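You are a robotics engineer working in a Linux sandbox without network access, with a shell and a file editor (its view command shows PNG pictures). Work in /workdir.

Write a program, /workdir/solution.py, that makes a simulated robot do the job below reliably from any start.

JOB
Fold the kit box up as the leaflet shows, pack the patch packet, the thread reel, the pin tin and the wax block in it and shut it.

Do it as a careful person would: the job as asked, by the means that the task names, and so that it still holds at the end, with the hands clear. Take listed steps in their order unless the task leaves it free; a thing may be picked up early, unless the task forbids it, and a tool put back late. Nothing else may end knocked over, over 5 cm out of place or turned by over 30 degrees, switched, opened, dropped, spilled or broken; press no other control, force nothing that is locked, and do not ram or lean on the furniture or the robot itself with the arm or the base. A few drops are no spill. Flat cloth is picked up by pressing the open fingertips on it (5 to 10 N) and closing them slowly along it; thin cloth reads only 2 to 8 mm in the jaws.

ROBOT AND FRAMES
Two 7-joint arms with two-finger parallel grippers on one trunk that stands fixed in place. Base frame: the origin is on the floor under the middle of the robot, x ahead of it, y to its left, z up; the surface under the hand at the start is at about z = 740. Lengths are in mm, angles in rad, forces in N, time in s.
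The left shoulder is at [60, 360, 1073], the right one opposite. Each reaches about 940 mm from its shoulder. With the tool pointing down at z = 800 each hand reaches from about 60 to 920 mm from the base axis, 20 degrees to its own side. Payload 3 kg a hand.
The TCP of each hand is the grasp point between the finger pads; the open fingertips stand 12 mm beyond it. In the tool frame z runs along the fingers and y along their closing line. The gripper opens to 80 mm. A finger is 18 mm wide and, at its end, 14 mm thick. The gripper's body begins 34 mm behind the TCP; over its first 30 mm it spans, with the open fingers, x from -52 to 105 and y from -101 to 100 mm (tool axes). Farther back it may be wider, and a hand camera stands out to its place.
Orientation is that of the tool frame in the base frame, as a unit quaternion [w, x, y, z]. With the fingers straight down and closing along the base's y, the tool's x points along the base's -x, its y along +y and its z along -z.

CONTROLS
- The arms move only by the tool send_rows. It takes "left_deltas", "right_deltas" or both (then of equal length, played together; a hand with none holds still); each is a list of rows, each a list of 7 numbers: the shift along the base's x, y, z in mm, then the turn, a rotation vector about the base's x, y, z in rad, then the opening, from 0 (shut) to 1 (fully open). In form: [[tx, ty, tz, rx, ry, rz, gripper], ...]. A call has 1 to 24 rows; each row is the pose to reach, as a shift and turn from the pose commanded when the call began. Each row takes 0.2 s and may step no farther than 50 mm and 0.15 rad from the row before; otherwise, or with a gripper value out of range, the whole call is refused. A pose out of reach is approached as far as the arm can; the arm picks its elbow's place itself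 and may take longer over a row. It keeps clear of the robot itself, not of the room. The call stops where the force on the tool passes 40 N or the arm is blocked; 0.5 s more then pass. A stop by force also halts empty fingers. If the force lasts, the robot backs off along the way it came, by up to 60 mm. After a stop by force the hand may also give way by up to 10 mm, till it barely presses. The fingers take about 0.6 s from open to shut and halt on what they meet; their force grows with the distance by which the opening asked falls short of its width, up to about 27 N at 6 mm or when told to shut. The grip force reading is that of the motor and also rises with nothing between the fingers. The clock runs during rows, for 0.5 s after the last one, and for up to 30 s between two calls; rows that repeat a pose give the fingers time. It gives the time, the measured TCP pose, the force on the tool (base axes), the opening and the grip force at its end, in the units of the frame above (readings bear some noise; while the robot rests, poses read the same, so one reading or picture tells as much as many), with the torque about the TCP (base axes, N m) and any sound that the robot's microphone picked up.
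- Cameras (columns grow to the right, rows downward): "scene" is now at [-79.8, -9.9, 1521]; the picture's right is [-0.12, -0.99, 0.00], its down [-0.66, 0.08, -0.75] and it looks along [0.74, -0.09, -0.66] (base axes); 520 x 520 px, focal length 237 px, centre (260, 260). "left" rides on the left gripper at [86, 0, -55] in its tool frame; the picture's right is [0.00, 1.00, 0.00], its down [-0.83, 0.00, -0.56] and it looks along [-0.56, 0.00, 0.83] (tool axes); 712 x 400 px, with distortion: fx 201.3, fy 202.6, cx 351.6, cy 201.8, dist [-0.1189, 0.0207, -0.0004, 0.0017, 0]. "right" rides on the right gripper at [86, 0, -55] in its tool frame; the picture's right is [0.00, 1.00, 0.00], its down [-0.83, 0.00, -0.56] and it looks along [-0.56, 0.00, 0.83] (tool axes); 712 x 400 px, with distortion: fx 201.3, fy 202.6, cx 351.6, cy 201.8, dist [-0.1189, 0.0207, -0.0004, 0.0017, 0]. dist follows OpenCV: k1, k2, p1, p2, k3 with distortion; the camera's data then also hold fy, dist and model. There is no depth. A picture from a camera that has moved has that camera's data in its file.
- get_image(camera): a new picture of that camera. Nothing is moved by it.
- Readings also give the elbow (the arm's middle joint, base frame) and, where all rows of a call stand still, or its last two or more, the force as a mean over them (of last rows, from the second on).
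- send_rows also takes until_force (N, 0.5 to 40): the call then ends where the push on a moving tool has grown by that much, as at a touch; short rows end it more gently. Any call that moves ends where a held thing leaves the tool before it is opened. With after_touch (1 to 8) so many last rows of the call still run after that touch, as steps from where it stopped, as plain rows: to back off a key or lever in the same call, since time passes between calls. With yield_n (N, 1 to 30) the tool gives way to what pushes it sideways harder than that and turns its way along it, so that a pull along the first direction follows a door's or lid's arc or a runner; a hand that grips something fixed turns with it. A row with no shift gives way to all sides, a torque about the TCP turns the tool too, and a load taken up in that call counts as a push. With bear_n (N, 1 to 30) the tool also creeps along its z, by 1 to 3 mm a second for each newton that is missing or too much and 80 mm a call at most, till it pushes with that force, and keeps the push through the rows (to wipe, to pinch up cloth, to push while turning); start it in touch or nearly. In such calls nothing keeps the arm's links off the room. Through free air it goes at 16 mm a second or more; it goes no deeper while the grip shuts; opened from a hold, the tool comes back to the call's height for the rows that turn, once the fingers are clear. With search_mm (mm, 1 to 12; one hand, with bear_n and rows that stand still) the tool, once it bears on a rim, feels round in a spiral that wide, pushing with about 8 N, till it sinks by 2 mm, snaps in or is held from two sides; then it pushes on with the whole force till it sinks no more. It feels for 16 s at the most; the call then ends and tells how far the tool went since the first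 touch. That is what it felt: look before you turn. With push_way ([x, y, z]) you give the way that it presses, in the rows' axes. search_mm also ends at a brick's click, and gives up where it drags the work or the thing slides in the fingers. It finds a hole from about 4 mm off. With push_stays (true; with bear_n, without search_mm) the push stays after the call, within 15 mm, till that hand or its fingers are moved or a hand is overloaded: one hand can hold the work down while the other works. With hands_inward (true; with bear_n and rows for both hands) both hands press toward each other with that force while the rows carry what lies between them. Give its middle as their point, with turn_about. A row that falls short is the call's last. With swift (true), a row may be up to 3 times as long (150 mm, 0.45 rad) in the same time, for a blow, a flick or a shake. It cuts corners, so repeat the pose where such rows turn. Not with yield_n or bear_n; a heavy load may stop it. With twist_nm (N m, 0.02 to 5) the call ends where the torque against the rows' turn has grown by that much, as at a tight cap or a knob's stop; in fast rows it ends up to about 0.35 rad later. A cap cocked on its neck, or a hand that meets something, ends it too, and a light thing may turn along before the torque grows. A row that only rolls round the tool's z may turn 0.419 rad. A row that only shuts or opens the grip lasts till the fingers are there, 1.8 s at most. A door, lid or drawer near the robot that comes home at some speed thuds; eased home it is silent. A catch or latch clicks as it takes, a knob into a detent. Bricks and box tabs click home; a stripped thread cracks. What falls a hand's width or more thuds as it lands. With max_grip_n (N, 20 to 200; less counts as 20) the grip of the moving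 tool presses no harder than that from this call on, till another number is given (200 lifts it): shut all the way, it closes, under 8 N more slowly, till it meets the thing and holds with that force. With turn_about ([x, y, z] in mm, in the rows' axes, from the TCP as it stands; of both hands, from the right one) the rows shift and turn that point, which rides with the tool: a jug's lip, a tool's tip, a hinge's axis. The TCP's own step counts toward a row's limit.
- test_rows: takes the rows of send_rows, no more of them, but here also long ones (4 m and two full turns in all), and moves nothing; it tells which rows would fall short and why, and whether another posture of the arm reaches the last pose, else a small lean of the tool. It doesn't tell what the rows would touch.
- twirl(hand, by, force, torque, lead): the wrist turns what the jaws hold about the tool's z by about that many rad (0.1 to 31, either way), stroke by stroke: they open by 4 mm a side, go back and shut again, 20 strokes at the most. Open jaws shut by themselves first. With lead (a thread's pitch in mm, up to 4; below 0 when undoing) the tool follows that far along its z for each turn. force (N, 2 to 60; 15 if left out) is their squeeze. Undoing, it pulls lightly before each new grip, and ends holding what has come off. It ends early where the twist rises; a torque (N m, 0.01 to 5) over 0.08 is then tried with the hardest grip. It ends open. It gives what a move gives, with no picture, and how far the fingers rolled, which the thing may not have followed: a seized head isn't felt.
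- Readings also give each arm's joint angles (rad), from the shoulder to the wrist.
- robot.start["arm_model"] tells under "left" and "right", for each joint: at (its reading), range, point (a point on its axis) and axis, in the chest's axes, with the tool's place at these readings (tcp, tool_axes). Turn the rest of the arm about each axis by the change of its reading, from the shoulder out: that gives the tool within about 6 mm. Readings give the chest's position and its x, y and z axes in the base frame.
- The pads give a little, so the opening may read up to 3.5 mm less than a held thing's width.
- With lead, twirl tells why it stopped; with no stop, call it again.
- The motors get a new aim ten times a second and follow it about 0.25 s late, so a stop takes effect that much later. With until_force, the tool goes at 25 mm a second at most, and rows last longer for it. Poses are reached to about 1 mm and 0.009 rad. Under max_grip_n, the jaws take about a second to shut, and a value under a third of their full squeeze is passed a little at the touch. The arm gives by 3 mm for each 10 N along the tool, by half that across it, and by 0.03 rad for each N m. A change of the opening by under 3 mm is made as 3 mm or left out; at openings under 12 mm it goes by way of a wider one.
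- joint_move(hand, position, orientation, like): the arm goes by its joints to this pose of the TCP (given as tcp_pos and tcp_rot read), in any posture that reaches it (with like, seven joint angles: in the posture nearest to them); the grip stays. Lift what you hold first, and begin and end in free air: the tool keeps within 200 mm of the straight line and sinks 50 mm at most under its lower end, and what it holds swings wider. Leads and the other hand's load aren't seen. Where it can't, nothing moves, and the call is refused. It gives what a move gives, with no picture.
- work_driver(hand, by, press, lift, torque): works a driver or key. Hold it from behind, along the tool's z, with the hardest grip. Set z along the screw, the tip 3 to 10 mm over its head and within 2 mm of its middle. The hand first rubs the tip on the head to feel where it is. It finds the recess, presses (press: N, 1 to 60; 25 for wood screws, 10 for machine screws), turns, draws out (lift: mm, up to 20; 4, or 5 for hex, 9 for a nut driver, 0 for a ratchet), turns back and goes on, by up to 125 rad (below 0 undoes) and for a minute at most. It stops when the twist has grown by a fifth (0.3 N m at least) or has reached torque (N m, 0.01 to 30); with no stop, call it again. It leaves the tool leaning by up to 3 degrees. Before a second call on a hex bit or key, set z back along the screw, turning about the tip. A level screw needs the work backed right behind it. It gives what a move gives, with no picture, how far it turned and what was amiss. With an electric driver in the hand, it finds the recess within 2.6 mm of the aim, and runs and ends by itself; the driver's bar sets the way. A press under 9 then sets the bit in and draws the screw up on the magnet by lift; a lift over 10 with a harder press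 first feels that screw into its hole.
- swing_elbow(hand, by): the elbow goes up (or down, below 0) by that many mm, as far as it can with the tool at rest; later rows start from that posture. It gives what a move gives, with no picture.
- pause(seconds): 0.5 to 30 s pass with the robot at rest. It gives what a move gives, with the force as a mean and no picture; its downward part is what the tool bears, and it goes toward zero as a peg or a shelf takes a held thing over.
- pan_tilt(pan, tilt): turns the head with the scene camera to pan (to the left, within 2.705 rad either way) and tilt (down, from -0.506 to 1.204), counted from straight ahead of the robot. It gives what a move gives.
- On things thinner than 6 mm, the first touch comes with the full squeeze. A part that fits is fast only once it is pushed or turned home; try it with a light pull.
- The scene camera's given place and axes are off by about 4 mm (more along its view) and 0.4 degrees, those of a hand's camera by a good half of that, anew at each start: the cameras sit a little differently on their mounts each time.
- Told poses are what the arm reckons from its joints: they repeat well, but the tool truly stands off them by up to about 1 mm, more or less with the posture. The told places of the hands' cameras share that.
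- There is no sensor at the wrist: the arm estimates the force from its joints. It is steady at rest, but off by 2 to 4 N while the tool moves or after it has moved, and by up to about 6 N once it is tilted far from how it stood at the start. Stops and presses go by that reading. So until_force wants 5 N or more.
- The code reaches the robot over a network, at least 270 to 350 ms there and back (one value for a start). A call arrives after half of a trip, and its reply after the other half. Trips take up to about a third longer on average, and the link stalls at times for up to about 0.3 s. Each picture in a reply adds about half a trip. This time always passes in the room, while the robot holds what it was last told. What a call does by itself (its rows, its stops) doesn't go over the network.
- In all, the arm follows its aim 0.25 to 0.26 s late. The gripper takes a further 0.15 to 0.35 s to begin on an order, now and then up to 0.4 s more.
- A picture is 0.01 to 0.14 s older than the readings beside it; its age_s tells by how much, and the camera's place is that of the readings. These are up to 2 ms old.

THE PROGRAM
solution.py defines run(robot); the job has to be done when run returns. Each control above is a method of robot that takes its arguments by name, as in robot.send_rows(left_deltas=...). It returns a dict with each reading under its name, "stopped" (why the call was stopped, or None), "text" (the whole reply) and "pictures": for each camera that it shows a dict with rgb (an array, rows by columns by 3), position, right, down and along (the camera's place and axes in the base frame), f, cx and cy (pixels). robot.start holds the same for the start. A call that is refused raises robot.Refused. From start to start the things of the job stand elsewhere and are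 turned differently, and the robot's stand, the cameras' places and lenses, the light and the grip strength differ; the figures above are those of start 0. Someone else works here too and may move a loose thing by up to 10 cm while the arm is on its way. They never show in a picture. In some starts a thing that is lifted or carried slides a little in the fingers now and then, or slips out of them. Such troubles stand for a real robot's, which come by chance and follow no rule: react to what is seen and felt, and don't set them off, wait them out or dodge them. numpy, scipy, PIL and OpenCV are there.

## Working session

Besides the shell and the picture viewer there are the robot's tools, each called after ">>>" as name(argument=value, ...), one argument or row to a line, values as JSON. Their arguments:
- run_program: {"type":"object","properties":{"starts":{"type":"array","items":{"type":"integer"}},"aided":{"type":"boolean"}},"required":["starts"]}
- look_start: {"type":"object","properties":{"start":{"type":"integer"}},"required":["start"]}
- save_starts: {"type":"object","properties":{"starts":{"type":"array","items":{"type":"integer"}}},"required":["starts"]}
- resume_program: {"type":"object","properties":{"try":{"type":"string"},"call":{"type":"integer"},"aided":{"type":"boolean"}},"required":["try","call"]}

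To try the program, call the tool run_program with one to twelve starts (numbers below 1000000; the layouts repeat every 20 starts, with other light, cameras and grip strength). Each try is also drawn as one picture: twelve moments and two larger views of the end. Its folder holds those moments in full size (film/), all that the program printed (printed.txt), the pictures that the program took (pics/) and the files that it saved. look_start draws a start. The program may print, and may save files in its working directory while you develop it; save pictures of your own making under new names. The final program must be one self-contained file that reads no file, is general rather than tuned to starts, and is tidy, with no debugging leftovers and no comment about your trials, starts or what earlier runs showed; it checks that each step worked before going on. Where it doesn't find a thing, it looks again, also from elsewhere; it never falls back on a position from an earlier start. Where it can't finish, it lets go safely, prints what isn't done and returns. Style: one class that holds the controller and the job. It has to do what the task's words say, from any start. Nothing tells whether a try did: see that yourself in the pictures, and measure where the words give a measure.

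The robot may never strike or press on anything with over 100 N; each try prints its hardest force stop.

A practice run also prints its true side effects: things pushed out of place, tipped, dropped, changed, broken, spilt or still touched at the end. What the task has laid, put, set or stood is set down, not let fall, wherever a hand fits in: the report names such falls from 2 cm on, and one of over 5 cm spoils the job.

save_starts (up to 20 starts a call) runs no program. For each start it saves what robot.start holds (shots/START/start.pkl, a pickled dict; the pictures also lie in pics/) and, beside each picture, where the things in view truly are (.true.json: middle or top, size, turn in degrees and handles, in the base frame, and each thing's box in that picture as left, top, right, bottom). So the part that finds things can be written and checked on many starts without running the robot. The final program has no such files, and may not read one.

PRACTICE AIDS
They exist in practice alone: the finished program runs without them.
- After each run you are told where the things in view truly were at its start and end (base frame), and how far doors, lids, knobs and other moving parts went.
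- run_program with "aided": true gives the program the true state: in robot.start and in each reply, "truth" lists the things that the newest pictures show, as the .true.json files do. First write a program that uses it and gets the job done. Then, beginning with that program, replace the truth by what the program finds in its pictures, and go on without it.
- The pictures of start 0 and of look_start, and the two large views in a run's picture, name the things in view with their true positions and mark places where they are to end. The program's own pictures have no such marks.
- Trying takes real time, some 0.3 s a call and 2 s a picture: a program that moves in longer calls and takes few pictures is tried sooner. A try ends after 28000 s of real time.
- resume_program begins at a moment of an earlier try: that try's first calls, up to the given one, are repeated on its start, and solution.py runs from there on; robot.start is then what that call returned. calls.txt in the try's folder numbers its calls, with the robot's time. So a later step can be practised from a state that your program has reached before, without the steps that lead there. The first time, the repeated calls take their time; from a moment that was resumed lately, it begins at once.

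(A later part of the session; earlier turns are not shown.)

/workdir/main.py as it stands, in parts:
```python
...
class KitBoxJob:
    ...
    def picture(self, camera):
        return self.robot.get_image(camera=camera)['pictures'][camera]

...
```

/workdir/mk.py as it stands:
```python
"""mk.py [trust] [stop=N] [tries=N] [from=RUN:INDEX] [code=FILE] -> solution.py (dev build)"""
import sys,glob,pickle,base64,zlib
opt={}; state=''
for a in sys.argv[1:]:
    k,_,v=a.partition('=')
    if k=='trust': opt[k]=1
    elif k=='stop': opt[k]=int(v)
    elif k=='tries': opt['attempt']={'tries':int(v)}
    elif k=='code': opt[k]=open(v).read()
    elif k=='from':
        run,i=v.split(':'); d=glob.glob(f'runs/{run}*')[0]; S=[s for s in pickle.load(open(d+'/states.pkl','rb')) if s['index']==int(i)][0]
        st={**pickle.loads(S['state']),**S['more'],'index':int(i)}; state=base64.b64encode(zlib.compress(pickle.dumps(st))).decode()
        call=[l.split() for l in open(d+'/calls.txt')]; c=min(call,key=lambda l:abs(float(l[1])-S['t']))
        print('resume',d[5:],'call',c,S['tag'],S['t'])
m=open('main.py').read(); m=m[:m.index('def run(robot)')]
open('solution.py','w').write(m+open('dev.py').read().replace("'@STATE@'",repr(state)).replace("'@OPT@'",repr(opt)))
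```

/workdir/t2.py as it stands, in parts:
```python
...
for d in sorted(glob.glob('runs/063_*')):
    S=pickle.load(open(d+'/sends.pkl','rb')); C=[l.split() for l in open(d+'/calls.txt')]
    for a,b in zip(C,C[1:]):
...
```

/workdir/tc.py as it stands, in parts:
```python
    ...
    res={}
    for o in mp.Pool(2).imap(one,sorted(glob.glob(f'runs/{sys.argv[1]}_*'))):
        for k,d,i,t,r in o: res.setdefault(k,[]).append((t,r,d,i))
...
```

View /workdir/runs/068_start42/film.png

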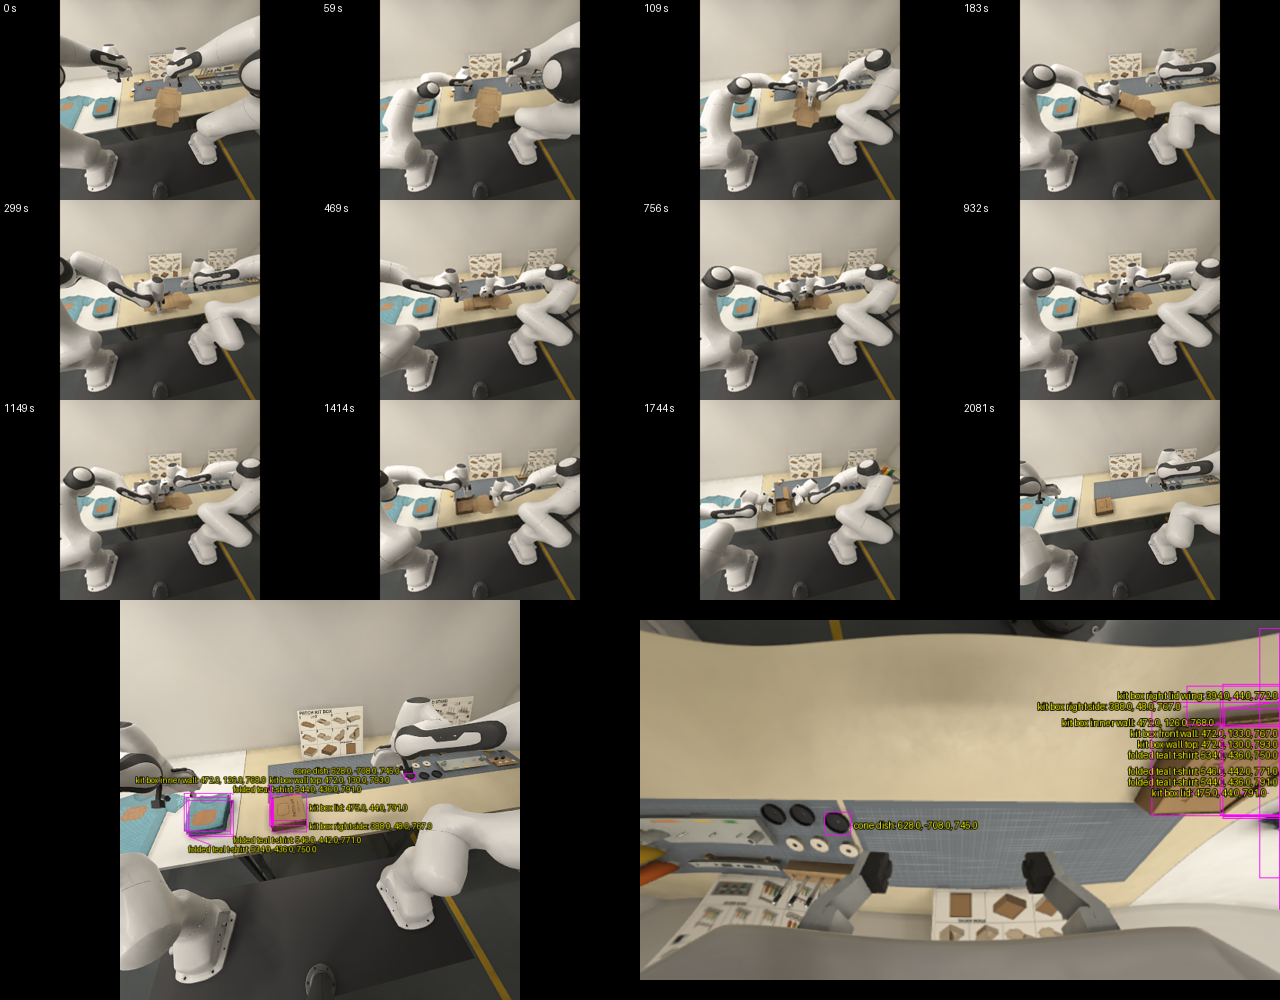

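```bash
cd /workdir && cat > ends.py <<'E'
"""ends.py RUN : per start, the picture of the packed box and the last picture"""
import sys,glob,json,cv2,numpy as np
ims=[]
for d in sorted(glob.glob(f'runs/{sys.argv[1]}_*')):
    fs=sorted(glob.glob(d+'/pics/*_left.png'),key=lambda f:int(f.split('/')[-1].split('_')[0]))
    calls={int(l.split()[0]):l.split()[-1] for l in open(d+'/calls.txt')}
    fs=[f for f in fs if calls.get(int(f.split('/')[-1].split('_')[0]))=='get_image']
    for f in (fs[-4],fs[-2]):
        im=cv2.imread(f)[0:260,200:512].copy(); im=cv2.convertScaleAbs(im,alpha=1.3)
        cv2.putText(im,d.split('start')[-1],(5,16),0,.55,(0,0,255),2); ims.append(im)
while len(ims)%4: ims.append(ims[0]*0)
cv2.imwrite('v/a.png',np.vstack([np.hstack(ims[i:i+4]) for i in range(0,len(ims),4)]))
E
python3 ends.py 068; cat dev.py
```

```text
# ---- development only ----
import pickle, base64, zlib, time, inspect, traceback
np.set_printoptions(precision=1, suppress=True, linewidth=250)
STATE, OPT = '@STATE@', '@OPT@'
LOG, MOV = open('log.txt', 'w'), open('moves.txt', 'w')


def log(*a, to=(LOG, MOV)):
    for f in to:
        f.write(' '.join(' '.join(map(str, a)).replace('[ ', '[').replace('. ', ' ').replace('.]', ']').split()) + '\n'); f.flush()


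def print(*a):
    log('!!', *a)


def short(n):
    return ''.join(w[0] for w in n.split()).upper()


class Spy:
    def __init__(s, robot):
        s.robot, s.start, s.Refused, s.T, s.t, s.last = robot, robot.start, robot.Refused, {}, robot.start['t'], []
        s.note(robot.start)

    def note(s, r):
        s.t = r.get('t', s.t)
        s.last = r.get('truth', s.last)
        s.T.update({t['name']: t for t in s.last})

    def __getattr__(s, name):
        def call(**k):
            r = getattr(s.robot, name)(**k)
            s.note(r)
            return r
        return call


class Dev(KitBoxJob):
    pics, states, sends, tag = [], [], [], ''

    def true(s, n):
        t = s.robot.T.get(n)
        return None if t is None else np.array([*t['centre'][:2], t['yaw']])

    def folds(s):
        return ' '.join(f"{short(t['name'][8:])}{t['now']:.0f}" for t in s.robot.last if t['name'].startswith('kit box ') and abs(t.get('now', 0)) > 2)

    def err(s, p, n, sym=360):
        t = s.true(n)
        if t is None or p is None:
            return None
        e = p - t
        e[2] = (e[2] + sym / 2) % sym - sym / 2
        return e

    def where(s):
        return '<'.join(f'{f.function}:{f.lineno}' for f in [f for f in inspect.stack(0)[2:9] if f.function not in ('move', 'fly', 'travel', 'rise', 'attempt', 'run', 'look', 'view', 'picture', 'set_jaws')][:2])

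    def send(s, rows, options):
        super().send(rows, options)
        r, o = s.reply, []
        box = s.true('kit box') if s.robot.last else s.box
        box = np.zeros(3) if box is None else box
        B = turn([0, 0, -box[2]])
        for h in (L, R):
            if h in rows or s.pins[h]:
                m = s.measured(h)
                o.append(f"{h[0]}{local(m[:3] + tool_axes(m) @ TIP, box)} e{(B @ (m - s.aim[h])[:3])} F{(B @ s.force(h)).round()} w{r[h + '_width']}")
                if h in rows and (np.abs(m - s.aim[h])[:3].max() > 12 or np.abs(m - s.aim[h])[3:6].max() > 4) and not r['stopped']:
                    log('  off', s.where(), h, (m - s.aim[h])[:6], to=[LOG])
        s.sends.append(dict(tag=s.tag, where=s.where(), t=r['t'], hands=list(rows), q={h: r[h + '_joint angles'] for h in (L, R)}, aim={h: s.aim[h].copy() for h in (L, R)},
                            m={h: s.measured(h) for h in (L, R)}, stop=r['stopped'], now={t['name']: t.get('now') for t in s.robot.last}))
        log(f"{r['t']:.1f}", s.where(), *o, r['stopped'] or '', r.get('heard') or '', '|', box, s.folds(), to=[MOV])
        if r['stopped'] or r.get('heard'):
            log('  ', f"{r['t']:.1f}", s.where(), (r['stopped'] or '')[:60], r.get('heard') or '', to=[LOG])

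    def stand_by(s, hand, pose):
        t = s.robot.t
        super().stand_by(hand, pose)
        log('  stand_by', hand, f'{s.robot.t - t:.1f}s elbow {s.elbow_out(hand):.0f}', np.array(s.reply[hand + '_joint angles']), (s.measured(hand) - s.aim[hand])[:6], s.reply['stopped'] or '', to=[MOV])

    def pin(s, hand, *a, **k):
        super().pin(hand, *a, **k)
        log(f'  elb {s.elbow_out(L):.0f}/{s.elbow_out(R):.0f}', to=[MOV])

    def state(s):
        return pickle.dumps({**{k: v for k, v in s.__dict__.items() if k not in ('robot', 'reply', 'bare', 'clutter', 'lie')},
                             'lies': {n: [l is s.lie[n] for l in THINGS[n]].index(True) for n in THINGS}})

    def picture(s, camera):
        p = super().picture(camera)
        s.pics.append(dict(cam=camera, tag=s.tag, where=s.where(), position=p['position'], state=s.state(), T=dict(s.robot.T), seen=[t['name'] for t in s.robot.last],
                           reply={k: v for k, v in s.reply.items() if k not in ('pictures', 'text', 'truth')}))
        return p

    def fit(s, *a, **k):
        r = super().fit(*a, **k)
        s.share = r[1]
        return r

    def fit_box(s, view, place, *a):
        ok = super().fit_box(view, place, *a)
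        e = s.err(s.box, 'kit box')
        bad = not ok or (e is not None and (np.abs(e[:2]).max() > 3 or abs(e[2]) > 1.5))
        log(f'  p{len(s.pics) - 1} box', e if e is not None else s.box, f'{s.share:.2f}', '' if ok else 'NOFIT', to=(LOG, MOV) if bad else [MOV])
        if OPT.get('trust') and e is not None and s.mount[L].any() and (not ok or np.abs(e).max() > 3):
            s.box, ok = s.true('kit box'), True
        return ok

    def angle(s, view, panel, *a):
        seen, t = super().angle(view, panel, *a), s.robot.T.get('kit box ' + panel, {}).get('now')
        if panel == 'inner wall' and t is not None:
            t = round(t + s.robot.T['kit box wall top']['now'], 1)
        log(f'  p{len(s.pics) - 1} {short(panel)} {seen:.0f}/{t}')
        if OPT.get('trust') and t is not None:
            seen = s.fold[panel] = t
        return seen

    def sighting(s, views, name, lie, area):
        r = super().sighting(views, name, lie, area)
        log(f'  p{len(s.pics) - 1} {name} lie{[l is lie for l in THINGS[name]].index(True)} {r[0]:.2f}', s.err(r[1], name, lie.symmetry), to=[MOV])
        return r

    def find_thing(s, views, name, *a):
        ok = super().find_thing(views, name, *a)
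        e, k, tilt = s.err(s.things.get(name), name, min(180, s.lie[name].symmetry)), [l is s.lie[name] for l in THINGS[name]].index(True), s.robot.T.get(name, {}).get('tilt', 0)
        bad = not ok or k or 10 < tilt < 170 or (e is not None and (np.abs(e[:2]).max() > 3 or (abs(e[2]) > 6 and name[0] == 'p')))
        log(f'  p{len(s.pics) - 1} {name}', s.things.get(name), e, f'LIE{k}/{tilt}' if k or tilt > 10 else '', '' if ok else 'NOT SEEN', to=(LOG, MOV) if bad else [MOV])
        return ok

    def seat(s, view, name, grip):
        r, t, m = super().seat(view, name, grip), s.robot.T.get(name), s.measured(L)
        log(f'  p{len(s.pics) - 1} seat {r[0]:.1f} {s.share:.2f}', '' if t is None else (np.array(t['centre']) - m[:3]) @ tool_axes(m), '' if t is None else t['tilt'])
        return r

    def attempt(s, step, *a, **k):
        s.tag = step.__name__ + ' ' + ' '.join(map(str, a))
        s.states.append(dict(tag=s.tag, t=s.robot.t, index=s.index, state=s.state(), more=dict(bare=s.bare, clutter=s.clutter)))
        pickle.dump(s.states, open('states.pkl', 'wb'))
        if s.index == OPT.get('stop'):
            raise SystemExit
        log(f'#{s.index} t={s.robot.t:.0f} {s.tag}')
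        ok = super().attempt(step, *a, **{**k, **OPT.get('attempt', {})})
        s.index += 1
        if step.__name__ == 'calibrate':
            log('   mount', s.mount[a[0]], s.err(s.box, 'kit box'), f'{s.share:.2f}')
        elif step.__name__ == 'pack' and s.robot.last:
            log('  ', *[f"{n[:3]}{local((*t['centre'][:2], t['centre'][2]), s.true('kit box'))} y{wrap(t['yaw'] - s.true('kit box')[2]):.0f} t{t['tilt']}" for n, t in s.robot.T.items() if n in THINGS and s.in_box(t['centre'])])
        elif step.__name__ != 'rest':
            log('  ', s.true('kit box') if s.robot.last else s.box, s.folds())
        pickle.dump(s.pics, open('pics.pkl', 'wb'))
        return ok

    index = 0

    def steps(s):
        return super().steps()[s.index:]


def run(robot):
    job = Dev(Spy(robot))
    if STATE:
        job.__dict__.update(pickle.loads(zlib.decompress(base64.b64decode(STATE))))
        job.lie.update({n: THINGS[n][k] for n, k in job.__dict__.get('lies', {}).items()})
    try:
        exec(OPT.get('code', 'job.run()'), {**globals(), 'job': job, 'self': job})
    except SystemExit:
        pass
    except Exception:
        LOG.write(''.join(traceback.format_exc().splitlines(True)[-9:]))
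    pickle.dump(job.pics, open('pics.pkl', 'wb'))
    pickle.dump(job.sends, open('sends.pkl', 'wb'))
    LOG.flush()
```

View /workdir/v/a.png

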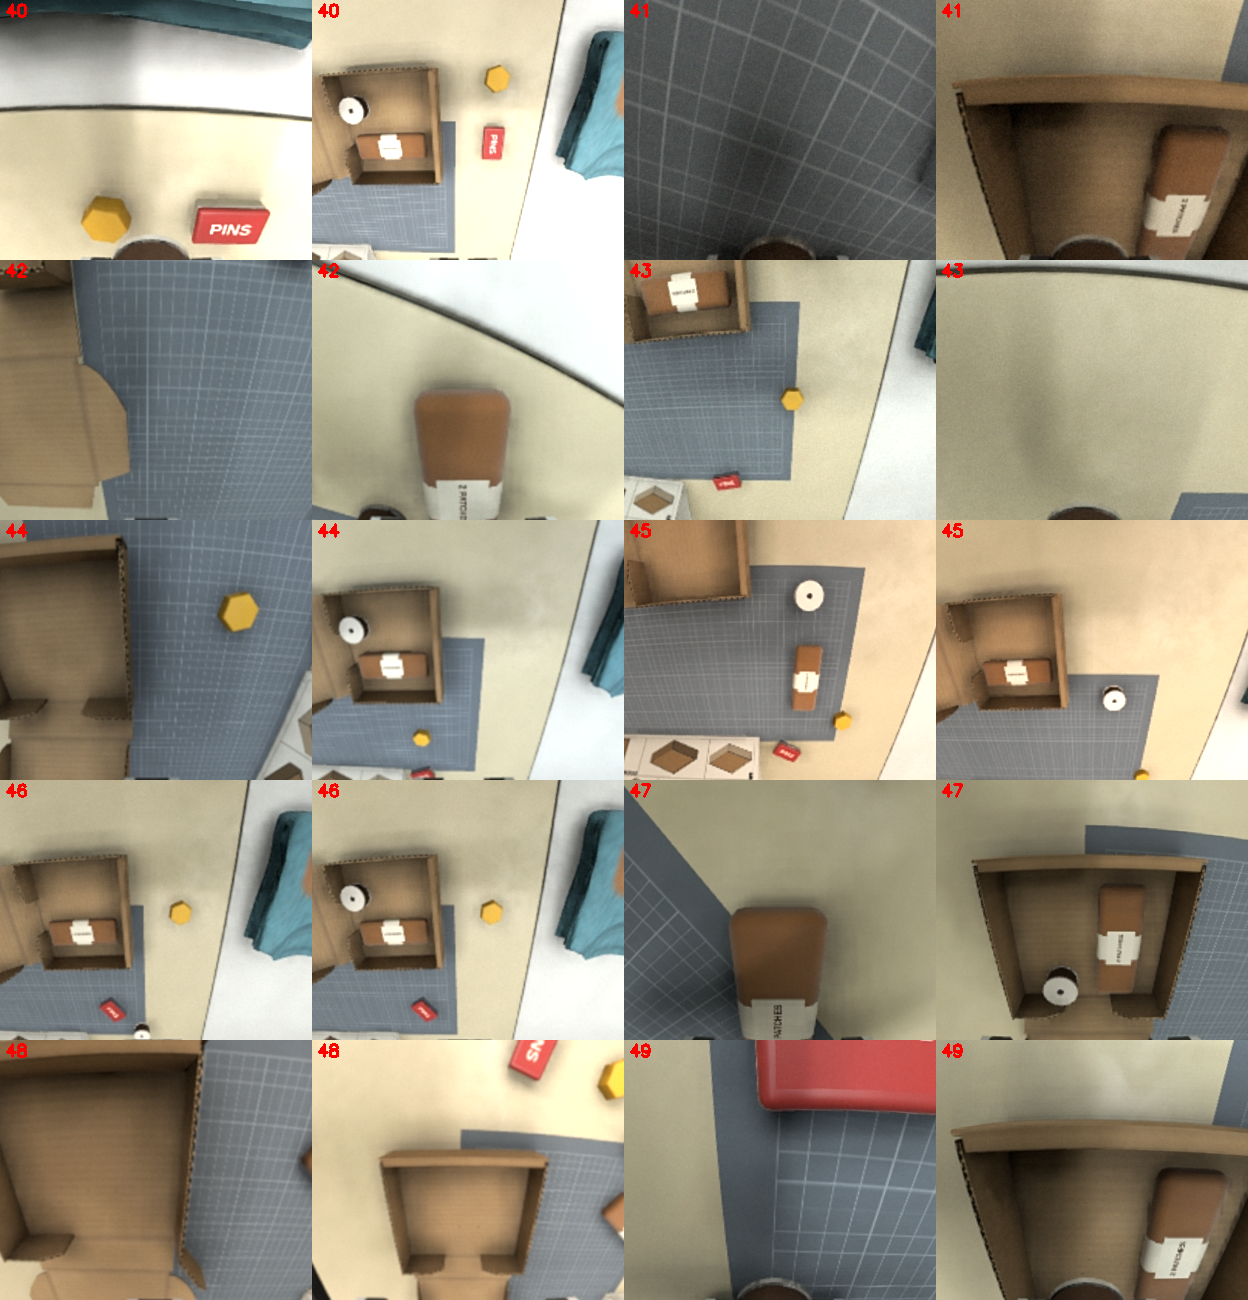

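```bash
cd /workdir && ls runs/068_start40/pics/*.png | tail -8; grep get_image runs/068_start40/calls.txt | tail -8; sed -i '/calls.get/d; /calls={/d' ends.py; python3 ends.py 068
```

```text
runs/068_start40/pics/682_left.png
runs/068_start40/pics/686_left.png
runs/068_start40/pics/690_left.png
runs/068_start40/pics/692_left.png
runs/068_start40/pics/700_left.png
runs/068_start40/pics/703_left.png
runs/068_start40/pics/727_left.png
runs/068_start40/pics/730_left.png
626 1307.0 s get_image
630 1313.6 s get_image
634 1322.5 s get_image
636 1325.2 s get_image
644 1339.6 s get_image
647 1346.4 s get_image
670 1422.1 s get_image
672 1426.7 s get_image
```

View /workdir/v/a.png

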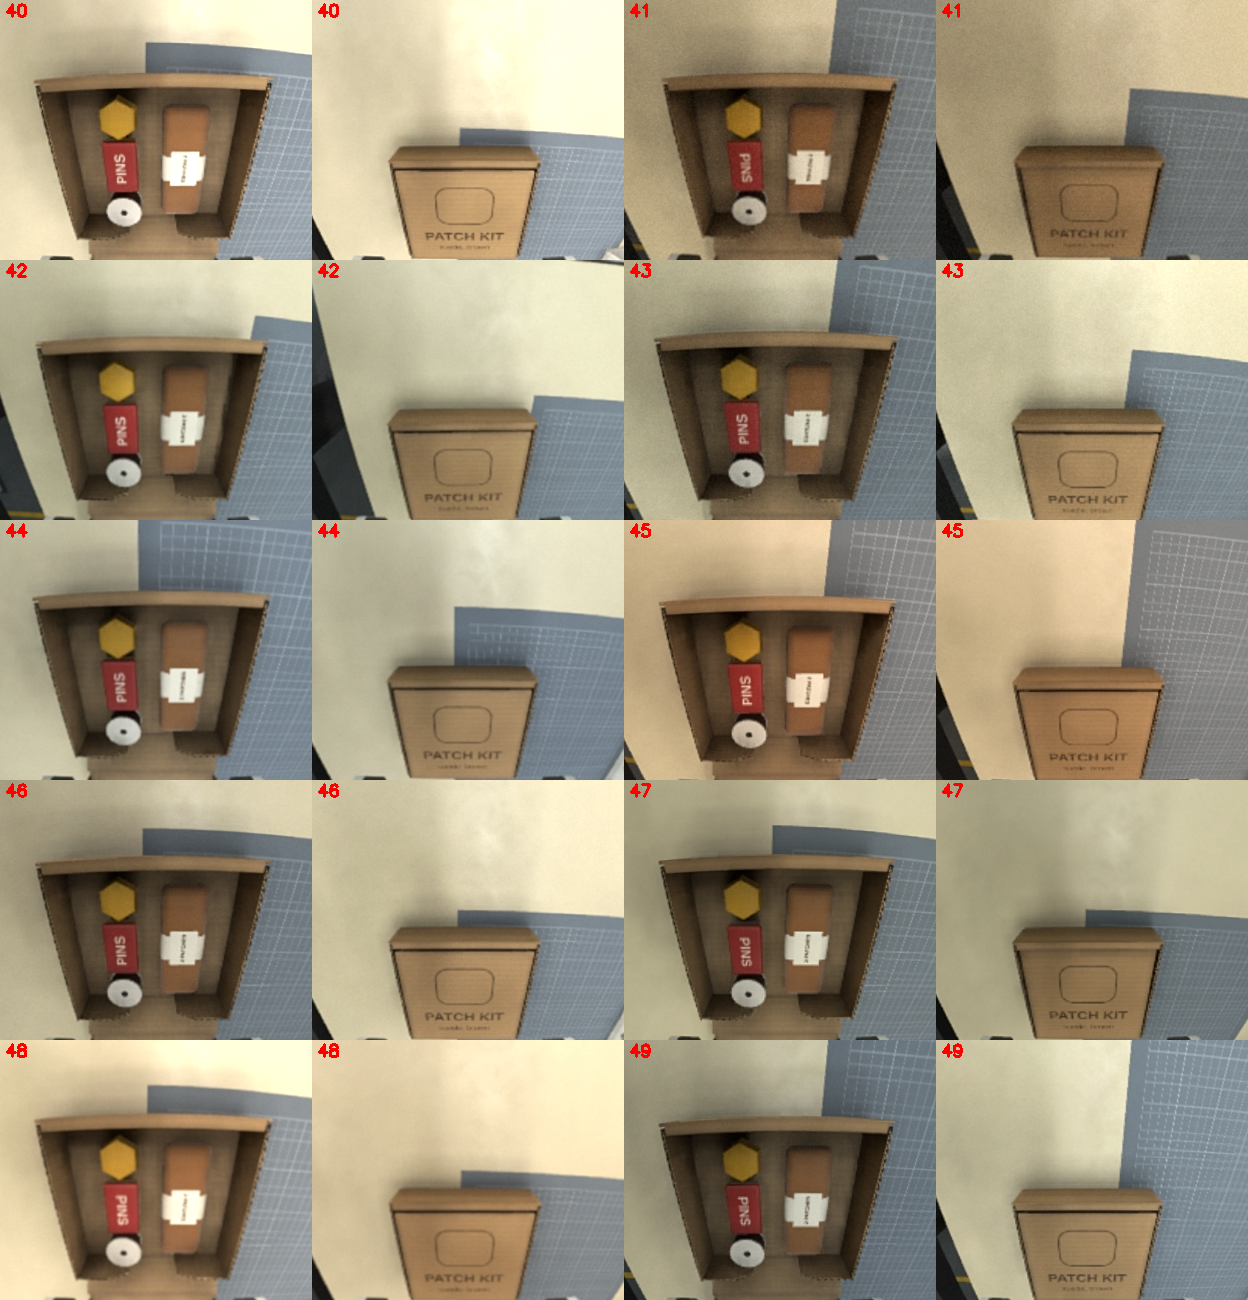

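```bash
cd /workdir && python3 mk.py stop=10 && rm -rf runs/06[3467]_*/pics
```

```text
(no output)
```

>>> run_program(
  starts=[42],
  aided=true,
)

```text
start 42: the program ran to its end; ended at 995 s after 498 calls; force stops 1, the hardest at 77 N; side effects: none; picture: runs/069_start42/film.png
truly, at the start (base frame, mm): kit box middle [539.0, -228.0, 741.0], turned 69.0 degrees; patch packet middle [884.0, 70.0, 750.0], turned -38.0 degrees; kit box inside top [537.0, -227.0, 743.0], turned 69.0 degrees; thread reel middle [736.0, 159.0, 754.0], turned -106.0 degrees; pin tin middle [732.0, -21.0, 749.0], turned 77.0 degrees; wax block middle [655.0, 180.0, 749.0], turned 19.0 degrees; kit box back wall middle [439.0, -189.0, 741.0], turned to -0.0 degrees (shut 90.0, open 0.0); kit box left side middle [498.0, -332.0, 741.0], turned to 0.0 degrees (shut 90.0, open 0.0); kit box left back ear middle [399.0, -293.0, 741.0], turned to 0.0 degrees (shut 90.0, open 0.0); kit box right side middle [580.0, -123.0, 741.0], turned to -0.0 degrees (shut 90.0, open 0.0); kit box right back ear middle [480.0, -85.0, 741.0], turned to 0.0 degrees (shut 90.0, open 0.0); kit box lid middle [344.0, -151.0, 741.0], turned to -0.0 degrees (shut 90.0, open 0.0); kit box front wall middle [639.0, -267.0, 741.0], turned to -0.0 degrees (shut 90.0, open 0.0); kit box left lid wing middle [304.0, -245.0, 741.0], turned to 0.0 degrees (shut 90.0, open 0.0); kit box left front ear middle [598.0, -371.0, 741.0], turned to -0.0 degrees (shut 90.0, open 0.0); kit box wall top middle [666.0, -278.0, 741.0], turned to -0.0 degrees (shut 90.0, open 0.0)
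truly, at the end (base frame, mm): kit box middle [492.0, -136.0, 742.0], turned 179.0 degrees; patch packet middle [884.0, 70.0, 750.0], turned -38.0 degrees; kit box inside top [492.0, -138.0, 743.0], turned 179.0 degrees; thread reel middle [736.0, 159.0, 754.0], turned -106.0 degrees; pin tin middle [740.0, 20.0, 749.0], turned 77.0 degrees; wax block middle [655.0, 180.0, 749.0], turned 19.0 degrees; kit box left back ear middle [595.0, -239.0, 767.0], turned to -37.9 degrees (shut 90.0, open 0.0); kit box wall top middle [493.0, -58.0, 793.0], turned to 89.6 degrees (shut 90.0, open 0.0); kit box back wall middle [491.0, -244.0, 742.0], turned to -0.0 degrees (shut 90.0, open 0.0); kit box left side middle [579.0, -138.0, 767.0], turned to 90.1 degrees (shut 90.0, open 0.0); kit box inner wall middle [493.0, -62.0, 767.0], turned to 89.6 degrees (shut 90.0, open 0.0); kit box front wall middle [493.0, -55.0, 767.0], turned to 89.4 degrees (shut 90.0, open 0.0); kit box right side middle [406.0, -135.0, 767.0], turned to 89.9 degrees (shut 90.0, open 0.0); kit box left lid wing middle [591.0, -350.0, 742.0], turned to 0.3 degrees (shut 90.0, open 0.0); kit box lid middle [489.0, -346.0, 741.0], turned to 0.0 degrees (shut 90.0, open 0.0); kit box right back ear middle [386.0, -235.0, 767.0], turned to -39.2 degrees (shut 90.0, open 0.0)
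truly, parts that move: kit box back wall turns from 90 (shut) to 0 (open) degrees: -0 at the start, -0.3 to 1 on the way, -0 at the end; kit box left side turns from 90 (shut) to 0 (open) degrees: 0 at the start, 0 to 157.6 on the way, 90.1 at the end; kit box left back ear turns from 90 (shut) to 0 (open) degrees: 0 at the start, -68 to 1.3 on the way, -37.9 at the end; kit box right side turns from 90 (shut) to 0 (open) degrees: -0 at the start, -0 to 158.1 on the way, 89.9 at the end; kit box right back ear turns from 90 (shut) to 0 (open) degrees: 0 at the start, -69.7 to 0 on the way, -39.2 at the end; kit box lid turns from 90 (shut) to 0 (open) degrees: -0 at the start, -0.1 to 0.6 on the way, 0 at the end; kit box front wall turns from 90 (shut) to 0 (open) degrees: -0 at the start, -0.5 to 90.5 on the way, 89.4 at the end; kit box left lid wing turns from 90 (shut) to 0 (open) degrees: 0 at the start, 0 to 0.3 on the way, 0.3 at the end
```

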